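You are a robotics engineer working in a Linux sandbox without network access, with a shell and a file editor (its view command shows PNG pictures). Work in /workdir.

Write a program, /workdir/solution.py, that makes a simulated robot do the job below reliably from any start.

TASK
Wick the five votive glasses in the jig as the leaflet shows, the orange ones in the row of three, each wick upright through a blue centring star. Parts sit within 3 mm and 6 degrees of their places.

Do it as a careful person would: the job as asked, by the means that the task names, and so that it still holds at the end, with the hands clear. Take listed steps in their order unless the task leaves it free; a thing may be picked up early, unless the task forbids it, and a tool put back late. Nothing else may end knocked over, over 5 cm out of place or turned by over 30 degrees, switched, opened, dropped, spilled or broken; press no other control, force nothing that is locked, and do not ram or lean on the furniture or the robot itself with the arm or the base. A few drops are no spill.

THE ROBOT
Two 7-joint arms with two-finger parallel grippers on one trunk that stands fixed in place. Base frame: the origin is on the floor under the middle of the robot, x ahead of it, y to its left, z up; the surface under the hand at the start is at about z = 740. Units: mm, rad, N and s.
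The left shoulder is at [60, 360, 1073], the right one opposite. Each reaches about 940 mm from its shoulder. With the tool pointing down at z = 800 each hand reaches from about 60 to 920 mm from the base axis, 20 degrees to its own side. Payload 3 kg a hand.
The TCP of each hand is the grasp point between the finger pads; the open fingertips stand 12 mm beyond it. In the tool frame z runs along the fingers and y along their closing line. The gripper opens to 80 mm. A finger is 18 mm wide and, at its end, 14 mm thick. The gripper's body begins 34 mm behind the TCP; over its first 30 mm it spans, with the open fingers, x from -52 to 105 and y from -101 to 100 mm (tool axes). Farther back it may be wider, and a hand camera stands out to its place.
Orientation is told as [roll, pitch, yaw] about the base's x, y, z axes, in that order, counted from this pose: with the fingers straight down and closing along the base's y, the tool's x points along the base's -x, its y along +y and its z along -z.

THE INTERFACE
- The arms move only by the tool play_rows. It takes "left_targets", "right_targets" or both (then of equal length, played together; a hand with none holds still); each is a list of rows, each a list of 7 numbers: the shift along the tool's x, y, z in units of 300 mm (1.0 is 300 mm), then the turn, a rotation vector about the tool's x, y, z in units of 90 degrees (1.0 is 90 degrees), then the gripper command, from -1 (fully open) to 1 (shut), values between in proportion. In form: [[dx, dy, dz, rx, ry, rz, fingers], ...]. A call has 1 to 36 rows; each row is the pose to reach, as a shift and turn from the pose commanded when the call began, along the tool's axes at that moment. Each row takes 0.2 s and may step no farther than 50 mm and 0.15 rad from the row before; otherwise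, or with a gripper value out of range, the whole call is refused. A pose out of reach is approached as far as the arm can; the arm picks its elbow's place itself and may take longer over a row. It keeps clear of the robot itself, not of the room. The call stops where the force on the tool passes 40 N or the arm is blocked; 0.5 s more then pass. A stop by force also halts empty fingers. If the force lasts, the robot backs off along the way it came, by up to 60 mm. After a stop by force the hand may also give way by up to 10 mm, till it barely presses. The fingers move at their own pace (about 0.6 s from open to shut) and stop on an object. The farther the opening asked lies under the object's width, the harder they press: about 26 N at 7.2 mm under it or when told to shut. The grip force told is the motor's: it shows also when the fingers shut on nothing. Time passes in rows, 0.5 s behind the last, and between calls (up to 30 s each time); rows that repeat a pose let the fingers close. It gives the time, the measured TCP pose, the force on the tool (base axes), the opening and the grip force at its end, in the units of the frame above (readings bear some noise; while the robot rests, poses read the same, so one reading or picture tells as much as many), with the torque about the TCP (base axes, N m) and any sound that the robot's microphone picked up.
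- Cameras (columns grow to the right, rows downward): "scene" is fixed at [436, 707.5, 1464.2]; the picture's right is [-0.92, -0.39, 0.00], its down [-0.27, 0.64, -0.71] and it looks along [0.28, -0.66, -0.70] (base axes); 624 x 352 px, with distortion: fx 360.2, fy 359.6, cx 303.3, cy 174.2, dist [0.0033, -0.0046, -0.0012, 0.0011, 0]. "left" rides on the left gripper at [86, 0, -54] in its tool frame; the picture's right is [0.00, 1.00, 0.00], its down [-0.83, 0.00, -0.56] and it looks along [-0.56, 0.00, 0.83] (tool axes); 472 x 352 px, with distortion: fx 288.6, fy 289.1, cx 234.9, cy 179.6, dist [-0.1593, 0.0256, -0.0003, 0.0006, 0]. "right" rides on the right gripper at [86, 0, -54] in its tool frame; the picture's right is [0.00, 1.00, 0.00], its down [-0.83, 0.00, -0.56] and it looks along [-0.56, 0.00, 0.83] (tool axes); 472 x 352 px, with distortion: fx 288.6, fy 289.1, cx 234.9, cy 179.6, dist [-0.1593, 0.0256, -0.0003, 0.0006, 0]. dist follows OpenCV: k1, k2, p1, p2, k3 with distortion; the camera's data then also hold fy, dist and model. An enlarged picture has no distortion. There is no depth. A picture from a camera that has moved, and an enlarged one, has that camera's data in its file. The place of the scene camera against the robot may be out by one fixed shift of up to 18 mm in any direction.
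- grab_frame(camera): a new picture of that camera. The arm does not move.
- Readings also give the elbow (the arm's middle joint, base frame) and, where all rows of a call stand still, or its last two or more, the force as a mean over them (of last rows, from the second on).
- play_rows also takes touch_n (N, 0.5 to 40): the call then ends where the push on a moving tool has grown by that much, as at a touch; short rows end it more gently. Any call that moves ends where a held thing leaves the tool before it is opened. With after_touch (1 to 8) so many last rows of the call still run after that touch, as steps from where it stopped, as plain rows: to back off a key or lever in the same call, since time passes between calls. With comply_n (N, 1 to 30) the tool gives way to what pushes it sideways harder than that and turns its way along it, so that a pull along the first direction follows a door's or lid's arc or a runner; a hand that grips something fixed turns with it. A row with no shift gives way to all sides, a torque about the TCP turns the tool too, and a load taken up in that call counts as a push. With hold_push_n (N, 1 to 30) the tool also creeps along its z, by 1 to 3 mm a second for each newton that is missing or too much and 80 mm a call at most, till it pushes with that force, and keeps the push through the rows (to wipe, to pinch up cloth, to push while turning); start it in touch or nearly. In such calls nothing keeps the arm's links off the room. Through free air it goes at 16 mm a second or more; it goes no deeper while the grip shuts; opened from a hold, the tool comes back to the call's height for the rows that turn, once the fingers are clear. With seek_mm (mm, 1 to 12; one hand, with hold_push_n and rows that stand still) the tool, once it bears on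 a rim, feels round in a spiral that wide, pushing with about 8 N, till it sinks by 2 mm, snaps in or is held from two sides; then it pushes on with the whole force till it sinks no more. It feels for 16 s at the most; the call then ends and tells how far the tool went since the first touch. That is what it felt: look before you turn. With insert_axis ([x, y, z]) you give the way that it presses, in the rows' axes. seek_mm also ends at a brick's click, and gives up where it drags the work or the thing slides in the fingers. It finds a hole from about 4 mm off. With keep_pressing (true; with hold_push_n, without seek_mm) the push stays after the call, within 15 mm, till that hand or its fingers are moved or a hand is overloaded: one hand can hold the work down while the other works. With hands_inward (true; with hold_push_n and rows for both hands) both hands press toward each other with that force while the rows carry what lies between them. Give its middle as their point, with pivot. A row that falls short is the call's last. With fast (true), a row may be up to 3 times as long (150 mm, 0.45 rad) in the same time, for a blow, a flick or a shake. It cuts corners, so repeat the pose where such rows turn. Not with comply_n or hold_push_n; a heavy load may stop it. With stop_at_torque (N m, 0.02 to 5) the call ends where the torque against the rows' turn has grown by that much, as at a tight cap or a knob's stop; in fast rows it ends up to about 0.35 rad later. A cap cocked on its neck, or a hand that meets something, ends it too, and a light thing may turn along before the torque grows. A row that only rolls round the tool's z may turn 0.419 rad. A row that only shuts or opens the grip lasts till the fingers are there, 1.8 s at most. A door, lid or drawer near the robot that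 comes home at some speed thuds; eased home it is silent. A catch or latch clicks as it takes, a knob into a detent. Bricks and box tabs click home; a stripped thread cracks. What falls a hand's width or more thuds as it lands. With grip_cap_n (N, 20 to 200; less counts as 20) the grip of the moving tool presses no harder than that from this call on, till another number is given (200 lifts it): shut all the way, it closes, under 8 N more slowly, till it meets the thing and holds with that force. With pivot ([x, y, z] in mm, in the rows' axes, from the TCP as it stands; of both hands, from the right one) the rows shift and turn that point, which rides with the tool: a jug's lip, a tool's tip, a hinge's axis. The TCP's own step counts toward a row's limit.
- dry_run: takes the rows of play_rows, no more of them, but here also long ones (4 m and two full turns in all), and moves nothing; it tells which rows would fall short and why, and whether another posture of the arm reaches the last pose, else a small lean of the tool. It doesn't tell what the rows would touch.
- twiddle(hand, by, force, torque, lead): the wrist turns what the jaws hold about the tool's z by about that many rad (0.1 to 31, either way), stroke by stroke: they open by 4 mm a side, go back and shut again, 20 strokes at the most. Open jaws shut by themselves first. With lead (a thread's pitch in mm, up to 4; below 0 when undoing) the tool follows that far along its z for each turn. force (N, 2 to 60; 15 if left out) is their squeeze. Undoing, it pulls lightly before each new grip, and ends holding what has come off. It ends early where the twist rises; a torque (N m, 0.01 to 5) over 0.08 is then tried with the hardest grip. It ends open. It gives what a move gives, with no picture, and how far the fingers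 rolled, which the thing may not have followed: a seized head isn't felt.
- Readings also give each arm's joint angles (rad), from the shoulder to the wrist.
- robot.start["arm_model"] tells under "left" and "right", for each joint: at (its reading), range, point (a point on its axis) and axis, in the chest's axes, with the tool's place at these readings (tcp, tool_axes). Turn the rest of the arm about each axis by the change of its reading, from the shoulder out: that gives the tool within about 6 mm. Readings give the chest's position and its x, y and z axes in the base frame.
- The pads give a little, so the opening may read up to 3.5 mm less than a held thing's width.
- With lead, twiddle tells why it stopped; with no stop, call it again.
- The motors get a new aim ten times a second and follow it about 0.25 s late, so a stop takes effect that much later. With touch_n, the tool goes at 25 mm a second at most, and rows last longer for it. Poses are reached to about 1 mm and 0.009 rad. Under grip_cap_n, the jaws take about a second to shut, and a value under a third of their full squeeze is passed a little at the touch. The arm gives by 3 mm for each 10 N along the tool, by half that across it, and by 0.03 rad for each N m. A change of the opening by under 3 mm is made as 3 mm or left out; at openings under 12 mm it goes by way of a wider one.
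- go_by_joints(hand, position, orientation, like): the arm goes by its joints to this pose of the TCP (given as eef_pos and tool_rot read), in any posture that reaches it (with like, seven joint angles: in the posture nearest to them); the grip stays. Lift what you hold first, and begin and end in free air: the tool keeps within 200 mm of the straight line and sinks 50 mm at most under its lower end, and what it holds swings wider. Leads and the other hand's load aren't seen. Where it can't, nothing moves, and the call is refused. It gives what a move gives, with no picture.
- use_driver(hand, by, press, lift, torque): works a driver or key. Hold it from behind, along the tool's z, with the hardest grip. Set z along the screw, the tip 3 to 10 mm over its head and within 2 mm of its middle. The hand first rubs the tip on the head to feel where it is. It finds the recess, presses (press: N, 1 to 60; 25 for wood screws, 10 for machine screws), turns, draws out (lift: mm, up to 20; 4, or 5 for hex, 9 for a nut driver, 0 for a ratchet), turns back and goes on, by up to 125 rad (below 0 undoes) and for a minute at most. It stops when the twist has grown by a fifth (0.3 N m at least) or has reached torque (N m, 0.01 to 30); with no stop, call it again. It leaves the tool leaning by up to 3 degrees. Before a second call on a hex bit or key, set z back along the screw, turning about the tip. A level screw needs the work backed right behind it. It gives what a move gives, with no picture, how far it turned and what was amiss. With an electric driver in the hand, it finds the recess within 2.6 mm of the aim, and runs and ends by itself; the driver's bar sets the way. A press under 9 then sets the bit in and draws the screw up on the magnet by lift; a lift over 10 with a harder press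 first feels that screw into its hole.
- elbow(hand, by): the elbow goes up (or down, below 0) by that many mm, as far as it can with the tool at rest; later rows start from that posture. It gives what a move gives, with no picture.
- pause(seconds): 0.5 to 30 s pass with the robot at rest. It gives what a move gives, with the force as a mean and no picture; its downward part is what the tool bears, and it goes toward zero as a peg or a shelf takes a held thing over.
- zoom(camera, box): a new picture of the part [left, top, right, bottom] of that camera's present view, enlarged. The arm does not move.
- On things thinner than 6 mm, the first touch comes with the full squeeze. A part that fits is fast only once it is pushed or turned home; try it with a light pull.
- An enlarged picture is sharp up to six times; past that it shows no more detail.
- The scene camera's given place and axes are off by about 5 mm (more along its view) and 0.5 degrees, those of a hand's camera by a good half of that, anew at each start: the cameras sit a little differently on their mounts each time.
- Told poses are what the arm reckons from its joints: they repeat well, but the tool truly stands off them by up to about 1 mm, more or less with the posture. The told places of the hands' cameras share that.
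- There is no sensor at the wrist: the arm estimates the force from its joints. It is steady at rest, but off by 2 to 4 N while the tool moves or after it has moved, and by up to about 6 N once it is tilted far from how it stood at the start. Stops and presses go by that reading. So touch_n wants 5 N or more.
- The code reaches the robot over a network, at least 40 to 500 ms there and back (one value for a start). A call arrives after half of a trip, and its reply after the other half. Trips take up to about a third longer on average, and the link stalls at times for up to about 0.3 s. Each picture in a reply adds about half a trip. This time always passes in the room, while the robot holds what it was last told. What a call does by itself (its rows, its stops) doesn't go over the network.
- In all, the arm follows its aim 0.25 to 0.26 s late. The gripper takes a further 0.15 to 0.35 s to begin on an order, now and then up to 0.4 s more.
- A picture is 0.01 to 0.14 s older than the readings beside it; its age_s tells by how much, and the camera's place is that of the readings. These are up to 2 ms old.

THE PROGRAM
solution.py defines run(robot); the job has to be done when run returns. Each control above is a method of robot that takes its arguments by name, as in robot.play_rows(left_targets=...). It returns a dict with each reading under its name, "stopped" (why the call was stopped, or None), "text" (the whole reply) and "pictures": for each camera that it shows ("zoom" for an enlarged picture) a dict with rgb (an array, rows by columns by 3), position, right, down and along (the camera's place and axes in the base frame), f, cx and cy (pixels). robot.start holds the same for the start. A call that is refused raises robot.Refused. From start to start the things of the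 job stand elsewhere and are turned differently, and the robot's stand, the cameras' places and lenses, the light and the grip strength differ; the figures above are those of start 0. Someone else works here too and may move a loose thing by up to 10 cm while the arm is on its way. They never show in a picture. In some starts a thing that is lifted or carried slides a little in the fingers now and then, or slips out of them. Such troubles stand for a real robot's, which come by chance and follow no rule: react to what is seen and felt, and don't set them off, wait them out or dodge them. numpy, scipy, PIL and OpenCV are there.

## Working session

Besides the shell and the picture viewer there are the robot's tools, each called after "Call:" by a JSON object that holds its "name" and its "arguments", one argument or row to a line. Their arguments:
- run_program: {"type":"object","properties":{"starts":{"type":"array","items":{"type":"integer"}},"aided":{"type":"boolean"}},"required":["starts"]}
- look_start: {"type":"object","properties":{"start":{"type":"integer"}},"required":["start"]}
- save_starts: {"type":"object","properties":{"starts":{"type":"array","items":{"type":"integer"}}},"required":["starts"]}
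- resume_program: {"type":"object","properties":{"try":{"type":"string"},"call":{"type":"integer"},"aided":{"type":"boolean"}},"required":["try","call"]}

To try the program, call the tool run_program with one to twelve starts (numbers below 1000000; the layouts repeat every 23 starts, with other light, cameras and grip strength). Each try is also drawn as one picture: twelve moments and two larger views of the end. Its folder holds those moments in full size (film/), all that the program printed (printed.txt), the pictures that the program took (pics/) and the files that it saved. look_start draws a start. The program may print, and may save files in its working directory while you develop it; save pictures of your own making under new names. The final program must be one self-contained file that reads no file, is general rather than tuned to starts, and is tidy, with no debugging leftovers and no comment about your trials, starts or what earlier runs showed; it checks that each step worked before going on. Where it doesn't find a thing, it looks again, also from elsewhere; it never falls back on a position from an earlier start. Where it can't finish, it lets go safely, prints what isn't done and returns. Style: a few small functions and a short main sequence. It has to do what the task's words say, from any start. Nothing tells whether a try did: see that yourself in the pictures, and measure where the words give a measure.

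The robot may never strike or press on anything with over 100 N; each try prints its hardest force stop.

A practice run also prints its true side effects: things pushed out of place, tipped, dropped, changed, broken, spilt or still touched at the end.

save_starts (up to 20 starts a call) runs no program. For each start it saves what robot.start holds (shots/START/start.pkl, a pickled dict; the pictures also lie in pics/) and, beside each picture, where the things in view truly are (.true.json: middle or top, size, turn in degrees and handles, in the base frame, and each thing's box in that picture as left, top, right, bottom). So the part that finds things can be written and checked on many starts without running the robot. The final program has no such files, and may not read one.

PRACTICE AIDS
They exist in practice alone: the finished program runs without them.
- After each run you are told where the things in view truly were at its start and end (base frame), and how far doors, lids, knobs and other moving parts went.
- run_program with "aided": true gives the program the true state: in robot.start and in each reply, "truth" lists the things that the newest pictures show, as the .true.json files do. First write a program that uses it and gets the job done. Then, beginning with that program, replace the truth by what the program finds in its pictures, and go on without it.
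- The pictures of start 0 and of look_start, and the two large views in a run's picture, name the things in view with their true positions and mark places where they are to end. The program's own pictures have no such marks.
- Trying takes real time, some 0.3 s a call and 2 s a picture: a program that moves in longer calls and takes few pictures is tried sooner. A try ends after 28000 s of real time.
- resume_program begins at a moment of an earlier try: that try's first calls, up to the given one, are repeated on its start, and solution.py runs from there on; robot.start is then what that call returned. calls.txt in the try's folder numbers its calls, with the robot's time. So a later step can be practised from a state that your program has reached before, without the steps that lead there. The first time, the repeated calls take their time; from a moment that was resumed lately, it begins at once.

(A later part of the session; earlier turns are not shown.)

View /workdir/runs/002_start0/pics/001_zoom.png

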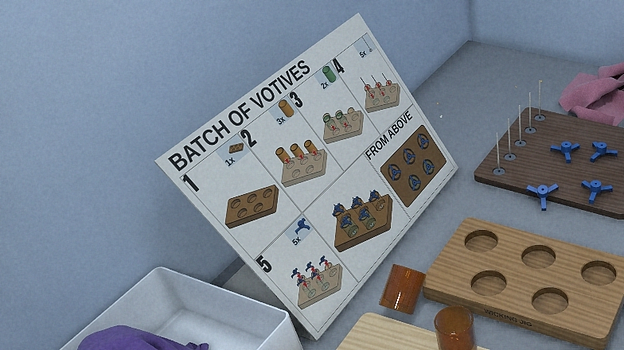

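View /workdir/runs/002_start0/pics/006_zoom.png

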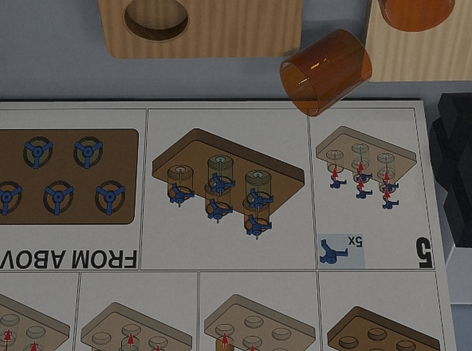

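View /workdir/runs/002_start0/film.png

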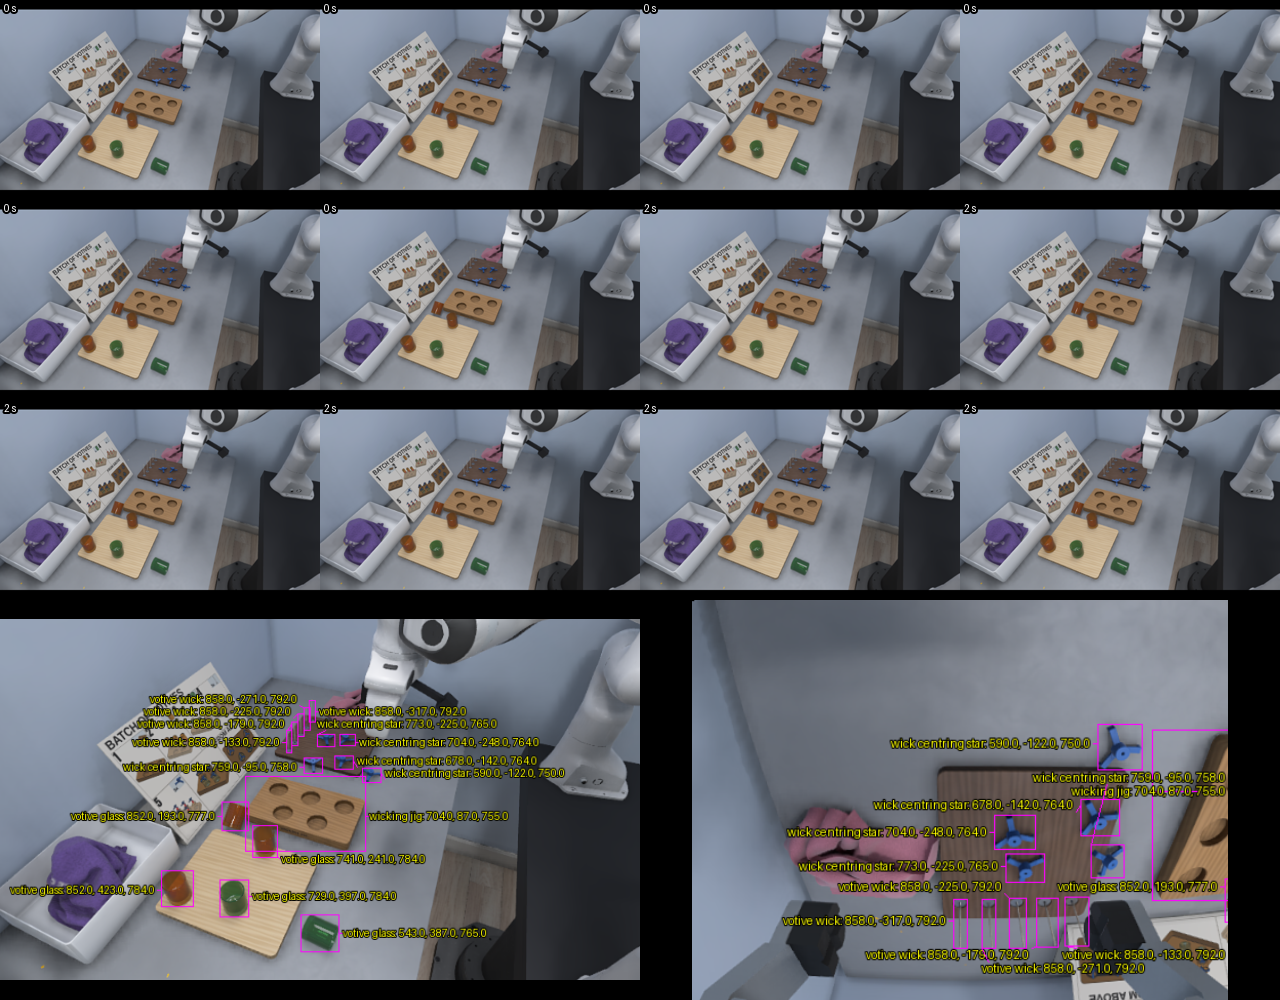

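```bash
cd /workdir; ls runs/002_start0/pics; python3 - <<'EOF'
import json,glob
for s in range(20):
    seen={}
    for c in ('scene','left','right'):
        for t in json.load(open(f'shots/{s}/pics/000_{c}.true.json'))['things']:
            seen[(t['name'],tuple(t['centre']))]=t
    print('start',s, len(seen))
    for k in sorted(seen):
        t=seen[k]
        if t['name']=='votive wick': continue
        print('   ',t['name'][:14],t['centre'],t['size'],t['yaw'],t['tilt'],t['foot_top_z'])
    print('    wicks',[(t['centre'],t['yaw'],t['tilt']) for k,t in sorted(seen.items()) if t['name']=='votive wick'])
EOF
```

```text
000_left.json
000_left.png
000_right.json
000_right.png
000_scene.json
000_scene.png
001_zoom.json
001_zoom.png
002_zoom.json
002_zoom.png
003_zoom.json
003_zoom.png
004_zoom.json
004_zoom.png
005_zoom.json
005_zoom.png
006_zoom.json
006_zoom.png
007_zoom.json
007_zoom.png
008_zoom.json
008_zoom.png
009_zoom.json
009_zoom.png
010_zoom.json
010_zoom.png
011_zoom.json
011_zoom.png
start 0 16
    votive glass [543.0, 387.0, 765.0] [50.0, 50.0, 60.0] 87.0 90 [736.0, 793.0]
    votive glass [729.0, 397.0, 784.0] [50.0, 50.0, 60.0] 180.0 0 [754.0, 814.0]
    votive glass [741.0, 241.0, 784.0] [50.0, 50.0, 60.0] 93.0 0 [754.0, 814.0]
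    votive glass [852.0, 193.0, 777.0] [50.0, 50.0, 60.0] 133.0 54 [732.0, 821.0]
    votive glass [852.0, 423.0, 784.0] [50.0, 50.0, 60.0] -162.0 0 [754.0, 814.0]
    wick centring  [590.0, -122.0, 750.0] [54.0, 47.0, 21.0] -1.0 0 [740.0, 761.0]
    wick centring  [678.0, -142.0, 764.0] [54.0, 47.0, 21.0] 126.0 0 [754.0, 775.0]
    wick centring  [704.0, -248.0, 764.0] [54.0, 47.0, 21.0] 105.0 0 [754.0, 775.0]
    wick centring  [759.0, -95.0, 758.0] [54.0, 47.0, 21.0] 26.0 20 [739.0, 776.0]
    wick centring  [773.0, -225.0, 765.0] [54.0, 47.0, 21.0] -90.0 0 [754.0, 775.0]
    wicking jig [704.0, 87.0, 755.0] [280.0, 160.0, 30.0] -178.0 0 [740.0, 770.0]
    wicks [([858.0, -317.0, 792.0], 90.0, 0), ([858.0, -271.0, 792.0], 90.0, 0), ([858.0, -225.0, 792.0], 90.0, 0), ([858.0, -179.0, 792.0], 90.0, 0), ([858.0, -133.0, 792.0], 90.0, 0)]
start 1 16
    votive glass [636.0, 428.0, 784.0] [50.0, 50.0, 60.0] -115.0 0 [754.0, 814.0]
    votive glass [654.0, 299.0, 784.0] [50.0, 50.0, 60.0] -106.0 0 [754.0, 814.0]
    votive glass [657.0, 545.0, 777.0] [50.0, 50.0, 60.0] 134.0 27 [735.0, 820.0]
    votive glass [739.0, 451.0, 784.0] [50.0, 50.0, 60.0] -166.0 0 [754.0, 814.0]
    votive glass [808.0, 323.0, 784.0] [50.0, 50.0, 60.0] 8.0 0 [754.0, 814.0]
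    wick centring  [526.0, -48.0, 750.0] [54.0, 47.0, 21.0] -1.0 0 [740.0, 761.0]
    wick centring  [634.0, -215.0, 764.0] [54.0, 47.0, 21.0] -90.0 0 [754.0, 775.0]
    wick centring  [653.0, -88.0, 764.0] [54.0, 47.0, 21.0] 87.0 0 [754.0, 775.0]
    wick centring  [705.0, -220.0, 765.0] [54.0, 47.0, 21.0] 168.0 0 [754.0, 775.0]
    wick centring  [745.0, -43.0, 761.0] [54.0, 47.0, 21.0] -115.0 20 [739.0, 782.0]
    wicking jig [656.0, 122.0, 755.0] [280.0, 160.0, 30.0] -7.0 0 [740.0, 770.0]
    wicks [([808.0, -267.0, 792.0], 90.0, 0), ([808.0, -221.0, 792.0], 90.0, 0), ([808.0, -175.0, 792.0], 90.0, 0), ([808.0, -129.0, 792.0], 90.0, 0), ([808.0, -83.0, 792.0], 90.0, 0)]
start 2 16
    votive glass [537.0, 309.0, 784.0] [50.0, 50.0, 60.0] -18.0 0 [754.0, 814.0]
    votive glass [625.0, 429.0, 784.0] [50.0, 50.0, 60.0] 73.0 0 [754.0, 814.0]
    votive glass [682.0, 535.0, 765.0] [50.0, 50.0, 60.0] -174.0 90 [733.0, 797.0]
    votive glass [701.0, 379.0, 784.0] [50.0, 50.0, 60.0] -83.0 0 [754.0, 814.0]
    votive glass [705.0, 284.0, 784.0] [50.0, 50.0, 60.0] 134.0 0 [754.0, 814.0]
    wick centring  [572.0, -168.0, 764.0] [54.0, 47.0, 21.0] -147.0 0 [754.0, 775.0]
    wick centring  [585.0, -289.0, 764.0] [54.0, 47.0, 21.0] 144.0 0 [754.0, 775.0]
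    wick centring  [670.0, -130.0, 764.0] [54.0, 47.0, 21.0] -81.0 0 [754.0, 775.0]
    wick centring  [674.0, -300.0, 764.0] [54.0, 47.0, 21.0] -90.0 0 [754.0, 775.0]
    wick centring  [674.0, -225.0, 765.0] [54.0, 47.0, 21.0] -90.0 0 [754.0, 775.0]
    wicking jig [620.0, 66.0, 755.0] [280.0, 160.0, 30.0] 149.0 0 [740.0, 770.0]
    wicks [([758.0, -317.0, 792.0], 90.0, 0), ([758.0, -271.0, 792.0], 90.0, 0), ([758.0, -225.0, 792.0], 90.0, 0), ([758.0, -179.0, 792.0], 90.0, 0), ([758.0, -133.0, 792.0], 90.0, 0)]
start 3 16
    votive glass [496.0, 428.0, 777.0] [50.0, 50.0, 60.0] -8.0 25 [738.0, 816.0]
    votive glass [603.0, 446.0, 784.0] [50.0, 50.0, 60.0] -24.0 0 [754.0, 814.0]
    votive glass [608.0, 225.0, 765.0] [50.0, 50.0, 60.0] -174.0 90 [736.0, 793.0]
    votive glass [622.0, 584.0, 765.0] [50.0, 50.0, 60.0] 5.0 90 [740.0, 791.0]
    votive glass [690.0, 305.0, 784.0] [50.0, 50.0, 60.0] -36.0 0 [754.0, 814.0]
    wick centring  [584.0, -135.0, 764.0] [54.0, 47.0, 21.0] -90.0 0 [754.0, 775.0]
    wick centring  [593.0, -231.0, 764.0] [54.0, 47.0, 21.0] -136.0 0 [754.0, 775.0]
    wick centring  [674.0, -250.0, 764.0] [54.0, 47.0, 21.0] -90.0 0 [754.0, 775.0]
    wick centring  [674.0, -175.0, 765.0] [54.0, 47.0, 21.0] -90.0 0 [754.0, 775.0]
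    wick centring  [674.0, -100.0, 764.0] [54.0, 47.0, 21.0] -90.0 0 [754.0, 775.0]
    wicking jig [662.0, 83.0, 755.0] [280.0, 160.0, 30.0] 1.0 0 [740.0, 770.0]
    wicks [([758.0, -267.0, 792.0], 90.0, 0), ([758.0, -221.0, 792.0], 90.0, 0), ([758.0, -175.0, 792.0], 90.0, 0), ([758.0, -129.0, 792.0], 90.0, 0), ([758.0, -83.0, 792.0], 90.0, 0)]
start 4 16
    votive glass [513.0, 381.0, 784.0] [50.0, 50.0, 60.0] 44.0 0 [754.0, 814.0]
    votive glass [628.0, 528.0, 784.0] [50.0, 50.0, 60.0] -153.0 0 [754.0, 814.0]
    votive glass [732.0, 397.0, 784.0] [50.0, 50.0, 60.0] -88.0 0 [754.0, 814.0]
    votive glass [751.0, 225.0, 765.0] [50.0, 50.0, 60.0] 179.0 90 [736.0, 793.0]
    votive glass [755.0, 475.0, 784.0] [50.0, 50.0, 60.0] -13.0 0 [754.0, 814.0]
    wick centring  [570.0, -255.0, 764.0] [54.0, 47.0, 21.0] -76.0 0 [754.0, 775.0]
    wick centring  [584.0, -135.0, 764.0] [54.0, 47.0, 21.0] -90.0 0 [754.0, 775.0]
    wick centring  [663.0, -92.0, 764.0] [54.0, 47.0, 21.0] 114.0 0 [754.0, 775.0]
    wick centring  [701.0, -230.0, 765.0] [54.0, 47.0, 21.0] 117.0 0 [754.0, 775.0]
    wick centring  [809.0, -141.0, 755.0] [54.0, 47.0, 21.0] -170.0 18 [734.0, 776.0]
    wicking jig [628.0, 115.0, 755.0] [280.0, 160.0, 30.0] -90.0 0 [740.0, 770.0]
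    wicks [([758.0, -267.0, 792.0], 90.0, 0), ([758.0, -221.0, 792.0], 90.0, 0), ([758.0, -175.0, 792.0], 90.0, 0), ([758.0, -129.0, 792.0], 90.0, 0), ([758.0, -83.0, 792.0], 90.0, 0)]
start 5 16
    votive glass [575.0, 414.0, 784.0] [50.0, 50.0, 60.0] -126.0 0 [754.0, 814.0]
    votive glass [677.0, 514.0, 784.0] [50.0, 50.0, 60.0] 111.0 0 [754.0, 814.0]
    votive glass [721.0, 328.0, 784.0] [50.0, 50.0, 60.0] 155.0 0 [754.0, 814.0]
    votive glass [753.0, 419.0, 784.0] [50.0, 50.0, 60.0] -167.0 0 [754.0, 814.0]
    votive glass [810.0, 280.0, 777.0] [50.0, 50.0, 60.0] -96.0 25 [738.0, 816.0]
    wick centring  [550.0, -57.0, 750.0] [54.0, 47.0, 21.0] 54.0 0 [740.0, 761.0]
    wick centring  [634.0, -215.0, 764.0] [54.0, 47.0, 21.0] -90.0 0 [754.0, 775.0]
    wick centring  [659.0, -100.0, 764.0] [54.0, 47.0, 21.0] -96.0 0 [754.0, 775.0]
    wick centring  [723.0, -100.0, 764.0] [54.0, 47.0, 21.0] -90.0 0 [754.0, 775.0]
    wick centring  [756.0, -177.0, 765.0] [54.0, 47.0, 21.0] -176.0 0 [754.0, 775.0]
    wicking jig [678.0, 115.0, 755.0] [280.0, 160.0, 30.0] -90.0 0 [740.0, 770.0]
    wicks [([808.0, -267.0, 792.0], 90.0, 0), ([808.0, -221.0, 792.0], 90.0, 0), ([808.0, -175.0, 792.0], 90.0, 0), ([808.0, -129.0, 792.0], 90.0, 0), ([808.0, -83.0, 792.0], 90.0, 0)]
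start 6 16
    votive glass [506.0, 327.0, 765.0] [50.0, 50.0, 60.0] 95.0 90 [736.0, 793.0]
    votive glass [677.0, 591.0, 765.0] [50.0, 50.0, 60.0] 177.0 90 [732.0, 798.0]
    votive glass [714.0, 333.0, 784.0] [50.0, 50.0, 60.0] 25.0 0 [754.0, 814.0]
    votive glass [802.0, 329.0, 784.0] [50.0, 50.0, 60.0] -139.0 0 [754.0, 814.0]
    votive glass [832.0, 450.0, 784.0] [50.0, 50.0, 60.0] -159.0 0 [754.0, 814.0]
    wick centring  [554.0, -40.0, 755.0] [54.0, 47.0, 21.0] 70.0 18 [734.0, 775.0]
    wick centring  [630.0, -235.0, 764.0] [54.0, 47.0, 21.0] -111.0 0 [754.0, 775.0]
    wick centring  [687.0, -161.0, 765.0] [54.0, 47.0, 21.0] 180.0 0 [754.0, 775.0]
    wick centring  [723.0, -235.0, 764.0] [54.0, 47.0, 21.0] -90.0 0 [754.0, 775.0]
    wick centring  [745.0, -64.0, 765.0] [54.0, 47.0, 21.0] -179.0 0 [754.0, 775.0]
    wicking jig [698.0, 136.0, 755.0] [280.0, 160.0, 30.0] 9.0 0 [740.0, 770.0]
    wicks [([807.0, -252.0, 792.0], 90.0, 0), ([807.0, -206.0, 792.0], 90.0, 0), ([807.0, -160.0, 792.0], 90.0, 0), ([807.0, -114.0, 792.0], 90.0, 0), ([807.0, -68.0, 792.0], 90.0, 0)]
start 7 16
    votive glass [496.0, 346.0, 765.0] [50.0, 50.0, 60.0] -90.0 90 [739.0, 791.0]
    votive glass [709.0, 298.0, 784.0] [50.0, 50.0, 60.0] -84.0 0 [754.0, 814.0]
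    votive glass [750.0, 552.0, 777.0] [50.0, 50.0, 60.0] -106.0 24 [737.0, 817.0]
    votive glass [787.0, 362.0, 784.0] [50.0, 50.0, 60.0] 37.0 0 [754.0, 814.0]
    votive glass [825.0, 503.0, 784.0] [50.0, 50.0, 60.0] 92.0 0 [754.0, 814.0]
    wick centring  [555.0, -72.0, 755.0] [54.0, 47.0, 21.0] 29.0 18 [734.0, 775.0]
    wick centring  [623.0, -79.0, 763.0] [54.0, 47.0, 21.0] 111.0 10 [747.0, 779.0]
    wick centring  [724.0, -250.0, 764.0] [54.0, 47.0, 21.0] -90.0 0 [754.0, 775.0]
    wick centring  [724.0, -175.0, 765.0] [54.0, 47.0, 21.0] -90.0 0 [754.0, 775.0]
    wick centring  [739.0, -100.0, 764.0] [54.0, 47.0, 21.0] -66.0 0 [754.0, 775.0]
    wicking jig [678.0, 115.0, 755.0] [280.0, 160.0, 30.0] -90.0 0 [740.0, 770.0]
    wicks [([808.0, -267.0, 792.0], 90.0, 0), ([808.0, -221.0, 792.0], 90.0, 0), ([808.0, -175.0, 792.0], 90.0, 0), ([808.0, -129.0, 792.0], 90.0, 0), ([808.0, -83.0, 792.0], 90.0, 0)]
start 8 16
    votive glass [447.0, 347.0, 765.0] [50.0, 50.0, 60.0] 91.0 90 [731.0, 799.0]
    votive glass [652.0, 311.0, 784.0] [50.0, 50.0, 60.0] -90.0 0 [754.0, 814.0]
    votive glass [674.0, 385.0, 784.0] [50.0, 50.0, 60.0] -80.0 0 [754.0, 814.0]
    votive glass [749.0, 334.0, 784.0] [50.0, 50.0, 60.0] 83.0 0 [754.0, 814.0]
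    votive glass [770.0, 462.0, 784.0] [50.0, 50.0, 60.0] 54.0 0 [754.0, 814.0]
    wick centring  [481.0, -86.0, 750.0] [54.0, 47.0, 21.0] -39.0 0 [740.0, 761.0]
    wick centring  [581.0, -185.0, 764.0] [54.0, 47.0, 21.0] 43.0 0 [754.0, 775.0]
    wick centring  [674.0, -300.0, 764.0] [54.0, 47.0, 21.0] -90.0 0 [754.0, 775.0]
    wick centring  [674.0, -225.0, 765.0] [54.0, 47.0, 21.0] -90.0 0 [754.0, 775.0]
    wick centring  [700.0, -130.0, 765.0] [54.0, 47.0, 21.0] -178.0 0 [754.0, 775.0]
    wicking jig [628.0, 65.0, 755.0] [280.0, 160.0, 30.0] -90.0 0 [740.0, 770.0]
    wicks [([758.0, -317.0, 792.0], 90.0, 0), ([758.0, -271.0, 792.0], 90.0, 0), ([758.0, -225.0, 792.0], 90.0, 0), ([758.0, -179.0, 792.0], 90.0, 0), ([758.0, -133.0, 792.0], 90.0, 0)]
start 9 16
    votive glass [569.0, 263.0, 784.0] [50.0, 50.0, 60.0] 23.0 0 [754.0, 814.0]
    votive glass [676.0, 216.0, 784.0] [50.0, 50.0, 60.0] 52.0 0 [754.0, 814.0]
    votive glass [702.0, 403.0, 784.0] [50.0, 50.0, 60.0] -111.0 0 [754.0, 814.0]
    votive glass [705.0, 327.0, 784.0] [50.0, 50.0, 60.0] 101.0 0 [754.0, 814.0]
    votive glass [775.0, 236.0, 784.0] [50.0, 50.0, 60.0] -177.0 0 [754.0, 814.0]
    wick centring  [467.0, -174.0, 750.0] [54.0, 47.0, 21.0] 20.0 0 [740.0, 761.0]
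    wick centring  [563.0, -296.0, 764.0] [54.0, 47.0, 21.0] 81.0 0 [754.0, 775.0]
    wick centring  [687.0, -327.0, 764.0] [54.0, 47.0, 21.0] 50.0 0 [754.0, 775.0]
    wick centring  [698.0, -241.0, 764.0] [54.0, 47.0, 21.0] -60.0 0 [754.0, 775.0]
    wick centring  [810.0, -311.0, 755.0] [54.0, 47.0, 21.0] -159.0 18 [734.0, 776.0]
    wicking jig [628.0, 15.0, 755.0] [280.0, 160.0, 30.0] -90.0 0 [740.0, 770.0]
    wicks [([758.0, -367.0, 792.0], 90.0, 0), ([758.0, -321.0, 792.0], 90.0, 0), ([758.0, -275.0, 792.0], 90.0, 0), ([758.0, -229.0, 792.0], 90.0, 0), ([758.0, -183.0, 792.0], 90.0, 0)]
start 10 16
    votive glass [585.0, 381.0, 784.0] [50.0, 50.0, 60.0] -94.0 0 [754.0, 814.0]
    votive glass [680.0, 369.0, 784.0] [50.0, 50.0, 60.0] -154.0 0 [754.0, 814.0]
    votive glass [741.0, 544.0, 777.0] [50.0, 50.0, 60.0] -63.0 25 [736.0, 818.0]
    votive glass [777.0, 359.0, 784.0] [50.0, 50.0, 60.0] -68.0 0 [754.0, 814.0]
    votive glass [779.0, 446.0, 784.0] [50.0, 50.0, 60.0] -12.0 0 [754.0, 814.0]
    wick centring  [627.0, -90.0, 764.0] [54.0, 47.0, 21.0] 71.0 0 [754.0, 775.0]
    wick centring  [635.0, -251.0, 764.0] [54.0, 47.0, 21.0] 26.0 0 [754.0, 775.0]
    wick centring  [724.0, -250.0, 764.0] [54.0, 47.0, 21.0] -90.0 0 [754.0, 775.0]
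    wick centring  [724.0, -175.0, 765.0] [54.0, 47.0, 21.0] -90.0 0 [754.0, 775.0]
    wick centring  [737.0, -104.0, 764.0] [54.0, 47.0, 21.0] 15.0 0 [754.0, 775.0]
    wicking jig [651.0, 114.0, 755.0] [280.0, 160.0, 30.0] -29.0 0 [740.0, 770.0]
    wicks [([808.0, -267.0, 792.0], 90.0, 0), ([808.0, -221.0, 792.0], 90.0, 0), ([808.0, -175.0, 792.0], 90.0, 0), ([808.0, -129.0, 792.0], 90.0, 0), ([808.0, -83.0, 792.0], 90.0, 0)]
start 11 16
    votive glass [574.0, 272.0, 770.0] [50.0, 50.0, 60.0] -165.0 0 [740.0, 800.0]
    votive glass [726.0, 249.0, 784.0] [50.0, 50.0, 60.0] -168.0 0 [754.0, 814.0]
    votive glass [742.0, 407.0, 784.0] [50.0, 50.0, 60.0] -38.0 0 [754.0, 814.0]
    votive glass [782.0, 326.0, 784.0] [50.0, 50.0, 60.0] 87.0 0 [754.0, 814.0]
    votive glass [842.0, 432.0, 784.0] [50.0, 50.0, 60.0] -89.0 0 [754.0, 814.0]
    wick centring  [602.0, -98.0, 750.0] [54.0, 47.0, 21.0] -171.0 0 [740.0, 761.0]
    wick centring  [681.0, -263.0, 764.0] [54.0, 47.0, 21.0] -36.0 0 [754.0, 775.0]
    wick centring  [760.0, -128.0, 764.0] [54.0, 47.0, 21.0] 89.0 0 [754.0, 775.0]
    wick centring  [774.0, -300.0, 764.0] [54.0, 47.0, 21.0] -90.0 0 [754.0, 775.0]
    wick centring  [783.0, -218.0, 764.0] [54.0, 47.0, 21.0] 115.0 0 [754.0, 775.0]
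    wicking jig [728.0, 65.0, 755.0] [280.0, 160.0, 30.0] -90.0 0 [740.0, 770.0]
    wicks [([858.0, -317.0, 792.0], 90.0, 0), ([858.0, -271.0, 792.0], 90.0, 0), ([858.0, -225.0, 792.0], 90.0, 0), ([858.0, -179.0, 792.0], 90.0, 0), ([858.0, -133.0, 792.0], 90.0, 0)]
start 12 16
    votive glass [443.0, 277.0, 765.0] [50.0, 50.0, 60.0] -91.0 90 [731.0, 799.0]
    votive glass [680.0, 333.0, 784.0] [50.0, 50.0, 60.0] 151.0 0 [754.0, 814.0]
    votive glass [700.0, 495.0, 777.0] [50.0, 50.0, 60.0] -139.0 23 [735.0, 818.0]
    votive glass [759.0, 366.0, 784.0] [50.0, 50.0, 60.0] 114.0 0 [754.0, 814.0]
    votive glass [766.0, 280.0, 784.0] [50.0, 50.0, 60.0] -174.0 0 [754.0, 814.0]
    wick centring  [463.0, -98.0, 750.0] [54.0, 47.0, 21.0] 153.0 0 [740.0, 761.0]
    wick centring  [584.0, -265.0, 764.0] [54.0, 47.0, 21.0] -90.0 0 [754.0, 775.0]
    wick centring  [687.0, -226.0, 765.0] [54.0, 47.0, 21.0] 78.0 0 [754.0, 775.0]
    wick centring  [695.0, -306.0, 765.0] [54.0, 47.0, 21.0] -1.0 0 [754.0, 775.0]
    wick centring  [696.0, -138.0, 765.0] [54.0, 47.0, 21.0] 143.0 0 [754.0, 775.0]
    wicking jig [628.0, 65.0, 755.0] [280.0, 160.0, 30.0] -90.0 0 [740.0, 770.0]
    wicks [([758.0, -317.0, 792.0], 90.0, 0), ([758.0, -271.0, 792.0], 90.0, 0), ([758.0, -225.0, 792.0], 90.0, 0), ([758.0, -179.0, 792.0], 90.0, 0), ([758.0, -133.0, 792.0], 90.0, 0)]
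start 13 16
    votive glass [471.0, 326.0, 770.0] [50.0, 50.0, 60.0] -179.0 0 [740.0, 800.0]
    votive glass [612.0, 592.0, 765.0] [50.0, 50.0, 60.0] -3.0 90 [731.0, 799.0]
    votive glass [683.0, 366.0, 784.0] [50.0, 50.0, 60.0] 128.0 0 [754.0, 814.0]
    votive glass [683.0, 546.0, 777.0] [50.0, 50.0, 60.0] -4.0 26 [738.0, 816.0]
    votive glass [783.0, 430.0, 784.0] [50.0, 50.0, 60.0] 92.0 0 [754.0, 814.0]
    wick centring  [469.0, -42.0, 750.0] [54.0, 47.0, 21.0] -40.0 0 [740.0, 761.0]
    wick centring  [577.0, -192.0, 764.0] [54.0, 47.0, 21.0] 106.0 0 [754.0, 775.0]
    wick centring  [608.0, -62.0, 762.0] [54.0, 47.0, 21.0] 92.0 15 [743.0, 782.0]
    wick centring  [674.0, -250.0, 764.0] [54.0, 47.0, 21.0] -90.0 0 [754.0, 775.0]
    wick centring  [687.0, -134.0, 765.0] [54.0, 47.0, 21.0] -160.0 0 [754.0, 775.0]
    wicking jig [629.0, 144.0, 755.0] [280.0, 160.0, 30.0] 7.0 0 [740.0, 770.0]
    wicks [([758.0, -267.0, 792.0], 90.0, 0), ([758.0, -221.0, 792.0], 90.0, 0), ([758.0, -175.0, 792.0], 90.0, 0), ([758.0, -129.0, 792.0], 90.0, 0), ([758.0, -83.0, 792.0], 90.0, 0)]
start 14 16
    votive glass [547.0, 412.0, 777.0] [50.0, 50.0, 60.0] -88.0 26 [739.0, 816.0]
    votive glass [645.0, 587.0, 765.0] [50.0, 50.0, 60.0] 0.0 90 [731.0, 799.0]
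    votive glass [714.0, 363.0, 784.0] [50.0, 50.0, 60.0] 13.0 0 [754.0, 814.0]
    votive glass [762.0, 503.0, 784.0] [50.0, 50.0, 60.0] 92.0 0 [754.0, 814.0]
    votive glass [823.0, 382.0, 784.0] [50.0, 50.0, 60.0] -155.0 0 [754.0, 814.0]
    wick centring  [622.0, -204.0, 764.0] [54.0, 47.0, 21.0] -90.0 0 [754.0, 775.0]
    wick centring  [622.0, -124.0, 764.0] [54.0, 47.0, 21.0] -90.0 0 [754.0, 775.0]
    wick centring  [712.0, -239.0, 764.0] [54.0, 47.0, 21.0] -90.0 0 [754.0, 775.0]
    wick centring  [712.0, -164.0, 764.0] [54.0, 47.0, 21.0] -90.0 0 [754.0, 775.0]
    wick centring  [712.0, -89.0, 764.0] [54.0, 47.0, 21.0] -90.0 0 [754.0, 775.0]
    wicking jig [678.0, 115.0, 755.0] [280.0, 160.0, 30.0] -90.0 0 [740.0, 770.0]
    wicks [([797.0, -256.0, 792.0], 90.0, 0), ([797.0, -210.0, 792.0], 90.0, 0), ([797.0, -164.0, 792.0], 90.0, 0), ([797.0, -118.0, 792.0], 90.0, 0), ([797.0, -72.0, 792.0], 90.0, 0)]
start 15 16
    votive glass [532.0, 381.0, 784.0] [50.0, 50.0, 60.0] 152.0 0 [754.0, 814.0]
    votive glass [681.0, 334.0, 784.0] [50.0, 50.0, 60.0] -21.0 0 [754.0, 814.0]
    votive glass [699.0, 500.0, 784.0] [50.0, 50.0, 60.0] 107.0 0 [754.0, 814.0]
    votive glass [745.0, 221.0, 765.0] [50.0, 50.0, 60.0] -1.0 90 [730.0, 800.0]
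    votive glass [760.0, 389.0, 784.0] [50.0, 50.0, 60.0] -178.0 0 [754.0, 814.0]
    wick centring  [583.0, -135.0, 764.0] [54.0, 47.0, 21.0] -90.0 0 [754.0, 775.0]
    wick centring  [584.0, -215.0, 764.0] [54.0, 47.0, 21.0] -90.0 0 [754.0, 775.0]
    wick centring  [625.0, -64.0, 760.0] [54.0, 47.0, 21.0] -178.0 11 [745.0, 775.0]
    wick centring  [673.0, -175.0, 765.0] [54.0, 47.0, 21.0] -90.0 0 [754.0, 775.0]
    wick centring  [674.0, -250.0, 764.0] [54.0, 47.0, 21.0] -90.0 0 [754.0, 775.0]
    wicking jig [628.0, 115.0, 755.0] [280.0, 160.0, 30.0] -90.0 0 [740.0, 770.0]
    wicks [([758.0, -267.0, 792.0], 90.0, 0), ([758.0, -221.0, 792.0], 90.0, 0), ([758.0, -175.0, 792.0], 90.0, 0), ([758.0, -129.0, 792.0], 90.0, 0), ([758.0, -83.0, 792.0], 90.0, 0)]
start 16 16
    votive glass [638.0, 383.0, 784.0] [50.0, 50.0, 60.0] -81.0 0 [754.0, 814.0]
    votive glass [709.0, 463.0, 784.0] [50.0, 50.0, 60.0] 73.0 0 [754.0, 814.0]
    votive glass [709.0, 546.0, 777.0] [50.0, 50.0, 60.0] -5.0 27 [738.0, 816.0]
    votive glass [752.0, 333.0, 784.0] [50.0, 50.0, 60.0] 20.0 0 [754.0, 814.0]
    votive glass [791.0, 422.0, 784.0] [50.0, 50.0, 60.0] 70.0 0 [754.0, 814.0]
    wick centring  [532.0, -81.0, 750.0] [54.0, 47.0, 21.0] -177.0 0 [740.0, 761.0]
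    wick centring  [634.0, -87.0, 764.0] [54.0, 47.0, 21.0] -27.0 0 [754.0, 775.0]
    wick centring  [645.0, -243.0, 764.0] [54.0, 47.0, 21.0] 18.0 0 [754.0, 775.0]
    wick centring  [723.0, -100.0, 764.0] [54.0, 47.0, 21.0] -90.0 0 [754.0, 775.0]
    wick centring  [724.0, -175.0, 765.0] [54.0, 47.0, 21.0] -90.0 0 [754.0, 775.0]
    wicking jig [689.0, 108.0, 755.0] [280.0, 160.0, 30.0] -173.0 0 [740.0, 770.0]
    wicks [([808.0, -267.0, 792.0], 90.0, 0), ([808.0, -221.0, 792.0], 90.0, 0), ([808.0, -175.0, 792.0], 90.0, 0), ([808.0, -129.0, 792.0], 90.0, 0), ([808.0, -83.0, 792.0], 90.0, 0)]
start 17 16
    votive glass [537.0, 307.0, 784.0] [50.0, 50.0, 60.0] -22.0 0 [754.0, 814.0]
    votive glass [633.0, 449.0, 784.0] [50.0, 50.0, 60.0] -131.0 0 [754.0, 814.0]
    votive glass [643.0, 549.0, 777.0] [50.0, 50.0, 60.0] -31.0 22 [736.0, 818.0]
    votive glass [734.0, 470.0, 784.0] [50.0, 50.0, 60.0] 83.0 0 [754.0, 814.0]
    votive glass [757.0, 340.0, 784.0] [50.0, 50.0, 60.0] -134.0 0 [754.0, 814.0]
    wick centring  [577.0, -114.0, 764.0] [54.0, 47.0, 21.0] -59.0 0 [754.0, 775.0]
    wick centring  [596.0, -248.0, 764.0] [54.0, 47.0, 21.0] -86.0 0 [754.0, 775.0]
    wick centring  [673.0, -100.0, 764.0] [54.0, 47.0, 21.0] -90.0 0 [754.0, 775.0]
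    wick centring  [674.0, -175.0, 765.0] [54.0, 47.0, 21.0] -90.0 0 [754.0, 775.0]
    wick centring  [681.0, -251.0, 764.0] [54.0, 47.0, 21.0] 99.0 0 [754.0, 775.0]
    wicking jig [622.0, 106.0, 755.0] [280.0, 160.0, 30.0] 0.0 0 [740.0, 770.0]
    wicks [([758.0, -267.0, 792.0], 90.0, 0), ([758.0, -221.0, 792.0], 90.0, 0), ([758.0, -175.0, 792.0], 90.0, 0), ([758.0, -129.0, 792.0], 90.0, 0), ([758.0, -83.0, 792.0], 90.0, 0)]
start 18 16
    votive glass [614.0, 431.0, 784.0] [50.0, 50.0, 60.0] -90.0 0 [754.0, 814.0]
    votive glass [682.0, 546.0, 777.0] [50.0, 50.0, 60.0] 170.0 26 [737.0, 817.0]
    votive glass [699.0, 376.0, 784.0] [50.0, 50.0, 60.0] -104.0 0 [754.0, 814.0]
    votive glass [803.0, 548.0, 777.0] [50.0, 50.0, 60.0] 73.0 23 [737.0, 817.0]
    votive glass [819.0, 384.0, 784.0] [50.0, 50.0, 60.0] -96.0 0 [754.0, 814.0]
    wick centring  [617.0, -90.0, 764.0] [54.0, 47.0, 21.0] -140.0 0 [754.0, 775.0]
    wick centring  [634.0, -215.0, 764.0] [54.0, 47.0, 21.0] -90.0 0 [754.0, 775.0]
    wick centring  [723.0, -175.0, 765.0] [54.0, 47.0, 21.0] -90.0 0 [754.0, 775.0]
    wick centring  [724.0, -250.0, 764.0] [54.0, 47.0, 21.0] -90.0 0 [754.0, 775.0]
    wick centring  [734.0, -86.0, 764.0] [54.0, 47.0, 21.0] -52.0 0 [754.0, 775.0]
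    wicking jig [726.0, 116.0, 755.0] [280.0, 160.0, 30.0] -77.0 0 [740.0, 770.0]
    wicks [([808.0, -267.0, 792.0], 90.0, 0), ([808.0, -221.0, 792.0], 90.0, 0), ([808.0, -175.0, 792.0], 90.0, 0), ([808.0, -129.0, 792.0], 90.0, 0), ([808.0, -83.0, 792.0], 90.0, 0)]
start 19 16
    votive glass [566.0, 374.0, 784.0] [50.0, 50.0, 60.0] -129.0 0 [754.0, 814.0]
    votive glass [655.0, 513.0, 784.0] [50.0, 50.0, 60.0] -48.0 0 [754.0, 814.0]
    votive glass [697.0, 410.0, 784.0] [50.0, 50.0, 60.0] 93.0 0 [754.0, 814.0]
    votive glass [792.0, 542.0, 777.0] [50.0, 50.0, 60.0] 124.0 23 [736.0, 818.0]
    votive glass [818.0, 435.0, 784.0] [50.0, 50.0, 60.0] 46.0 0 [754.0, 814.0]
    wick centring  [550.0, -47.0, 750.0] [54.0, 47.0, 21.0] -92.0 0 [740.0, 761.0]
    wick centring  [640.0, -147.0, 764.0] [54.0, 47.0, 21.0] -112.0 0 [754.0, 775.0]
    wick centring  [721.0, -95.0, 764.0] [54.0, 47.0, 21.0] -88.0 0 [754.0, 775.0]
    wick centring  [723.0, -170.0, 764.0] [54.0, 47.0, 21.0] -88.0 0 [754.0, 775.0]
    wick centring  [725.0, -245.0, 764.0] [54.0, 47.0, 21.0] -88.0 0 [754.0, 775.0]
    wicking jig [678.0, 115.0, 755.0] [280.0, 160.0, 30.0] -90.0 0 [740.0, 770.0]
    wicks [([805.0, -76.0, 792.0], 92.0, 0), ([806.0, -122.0, 792.0], 92.0, 0), ([807.0, -168.0, 792.0], 92.0, 0), ([808.0, -214.0, 792.0], 92.0, 0), ([810.0, -260.0, 792.0], 92.0, 0)]
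```

```bash
cd /workdir; python3 - <<'EOF'
import cv2, numpy as np
def L(p): return cv2.imread(p)
ims=[L(f'runs/002_start0/pics/{i:03d}_zoom.png') for i in (2,3,4,5)]
cv2.imwrite('pics/m1.png',np.vstack([np.hstack(ims[:2]),np.hstack(ims[2:])]))
ims=[L(f'runs/002_start0/pics/{i:03d}_zoom.png') for i in (7,9,10,11)]
print([i.shape for i in ims])
m=np.vstack([np.hstack(ims[:2]),np.hstack(ims[2:])])
cv2.imwrite('pics/m2.png',cv2.resize(m,None,fx=1.5,fy=1.5,interpolation=cv2.INTER_CUBIC))
import pickle
for g in range(2):
    ims=[pickle.load(open(f'shots/{s}/start.pkl','rb'))['pictures']['scene']['rgb'][:,:,::-1] for s in range(g*9+1,g*9+10)]
    cv2.imwrite(f'pics/sc{g}.png',np.vstack([np.hstack(ims[i*3:i*3+3]) for i in range(3)]))
EOF
```

```text
[(351, 472, 3), (351, 472, 3), (351, 472, 3), (351, 472, 3)]
```

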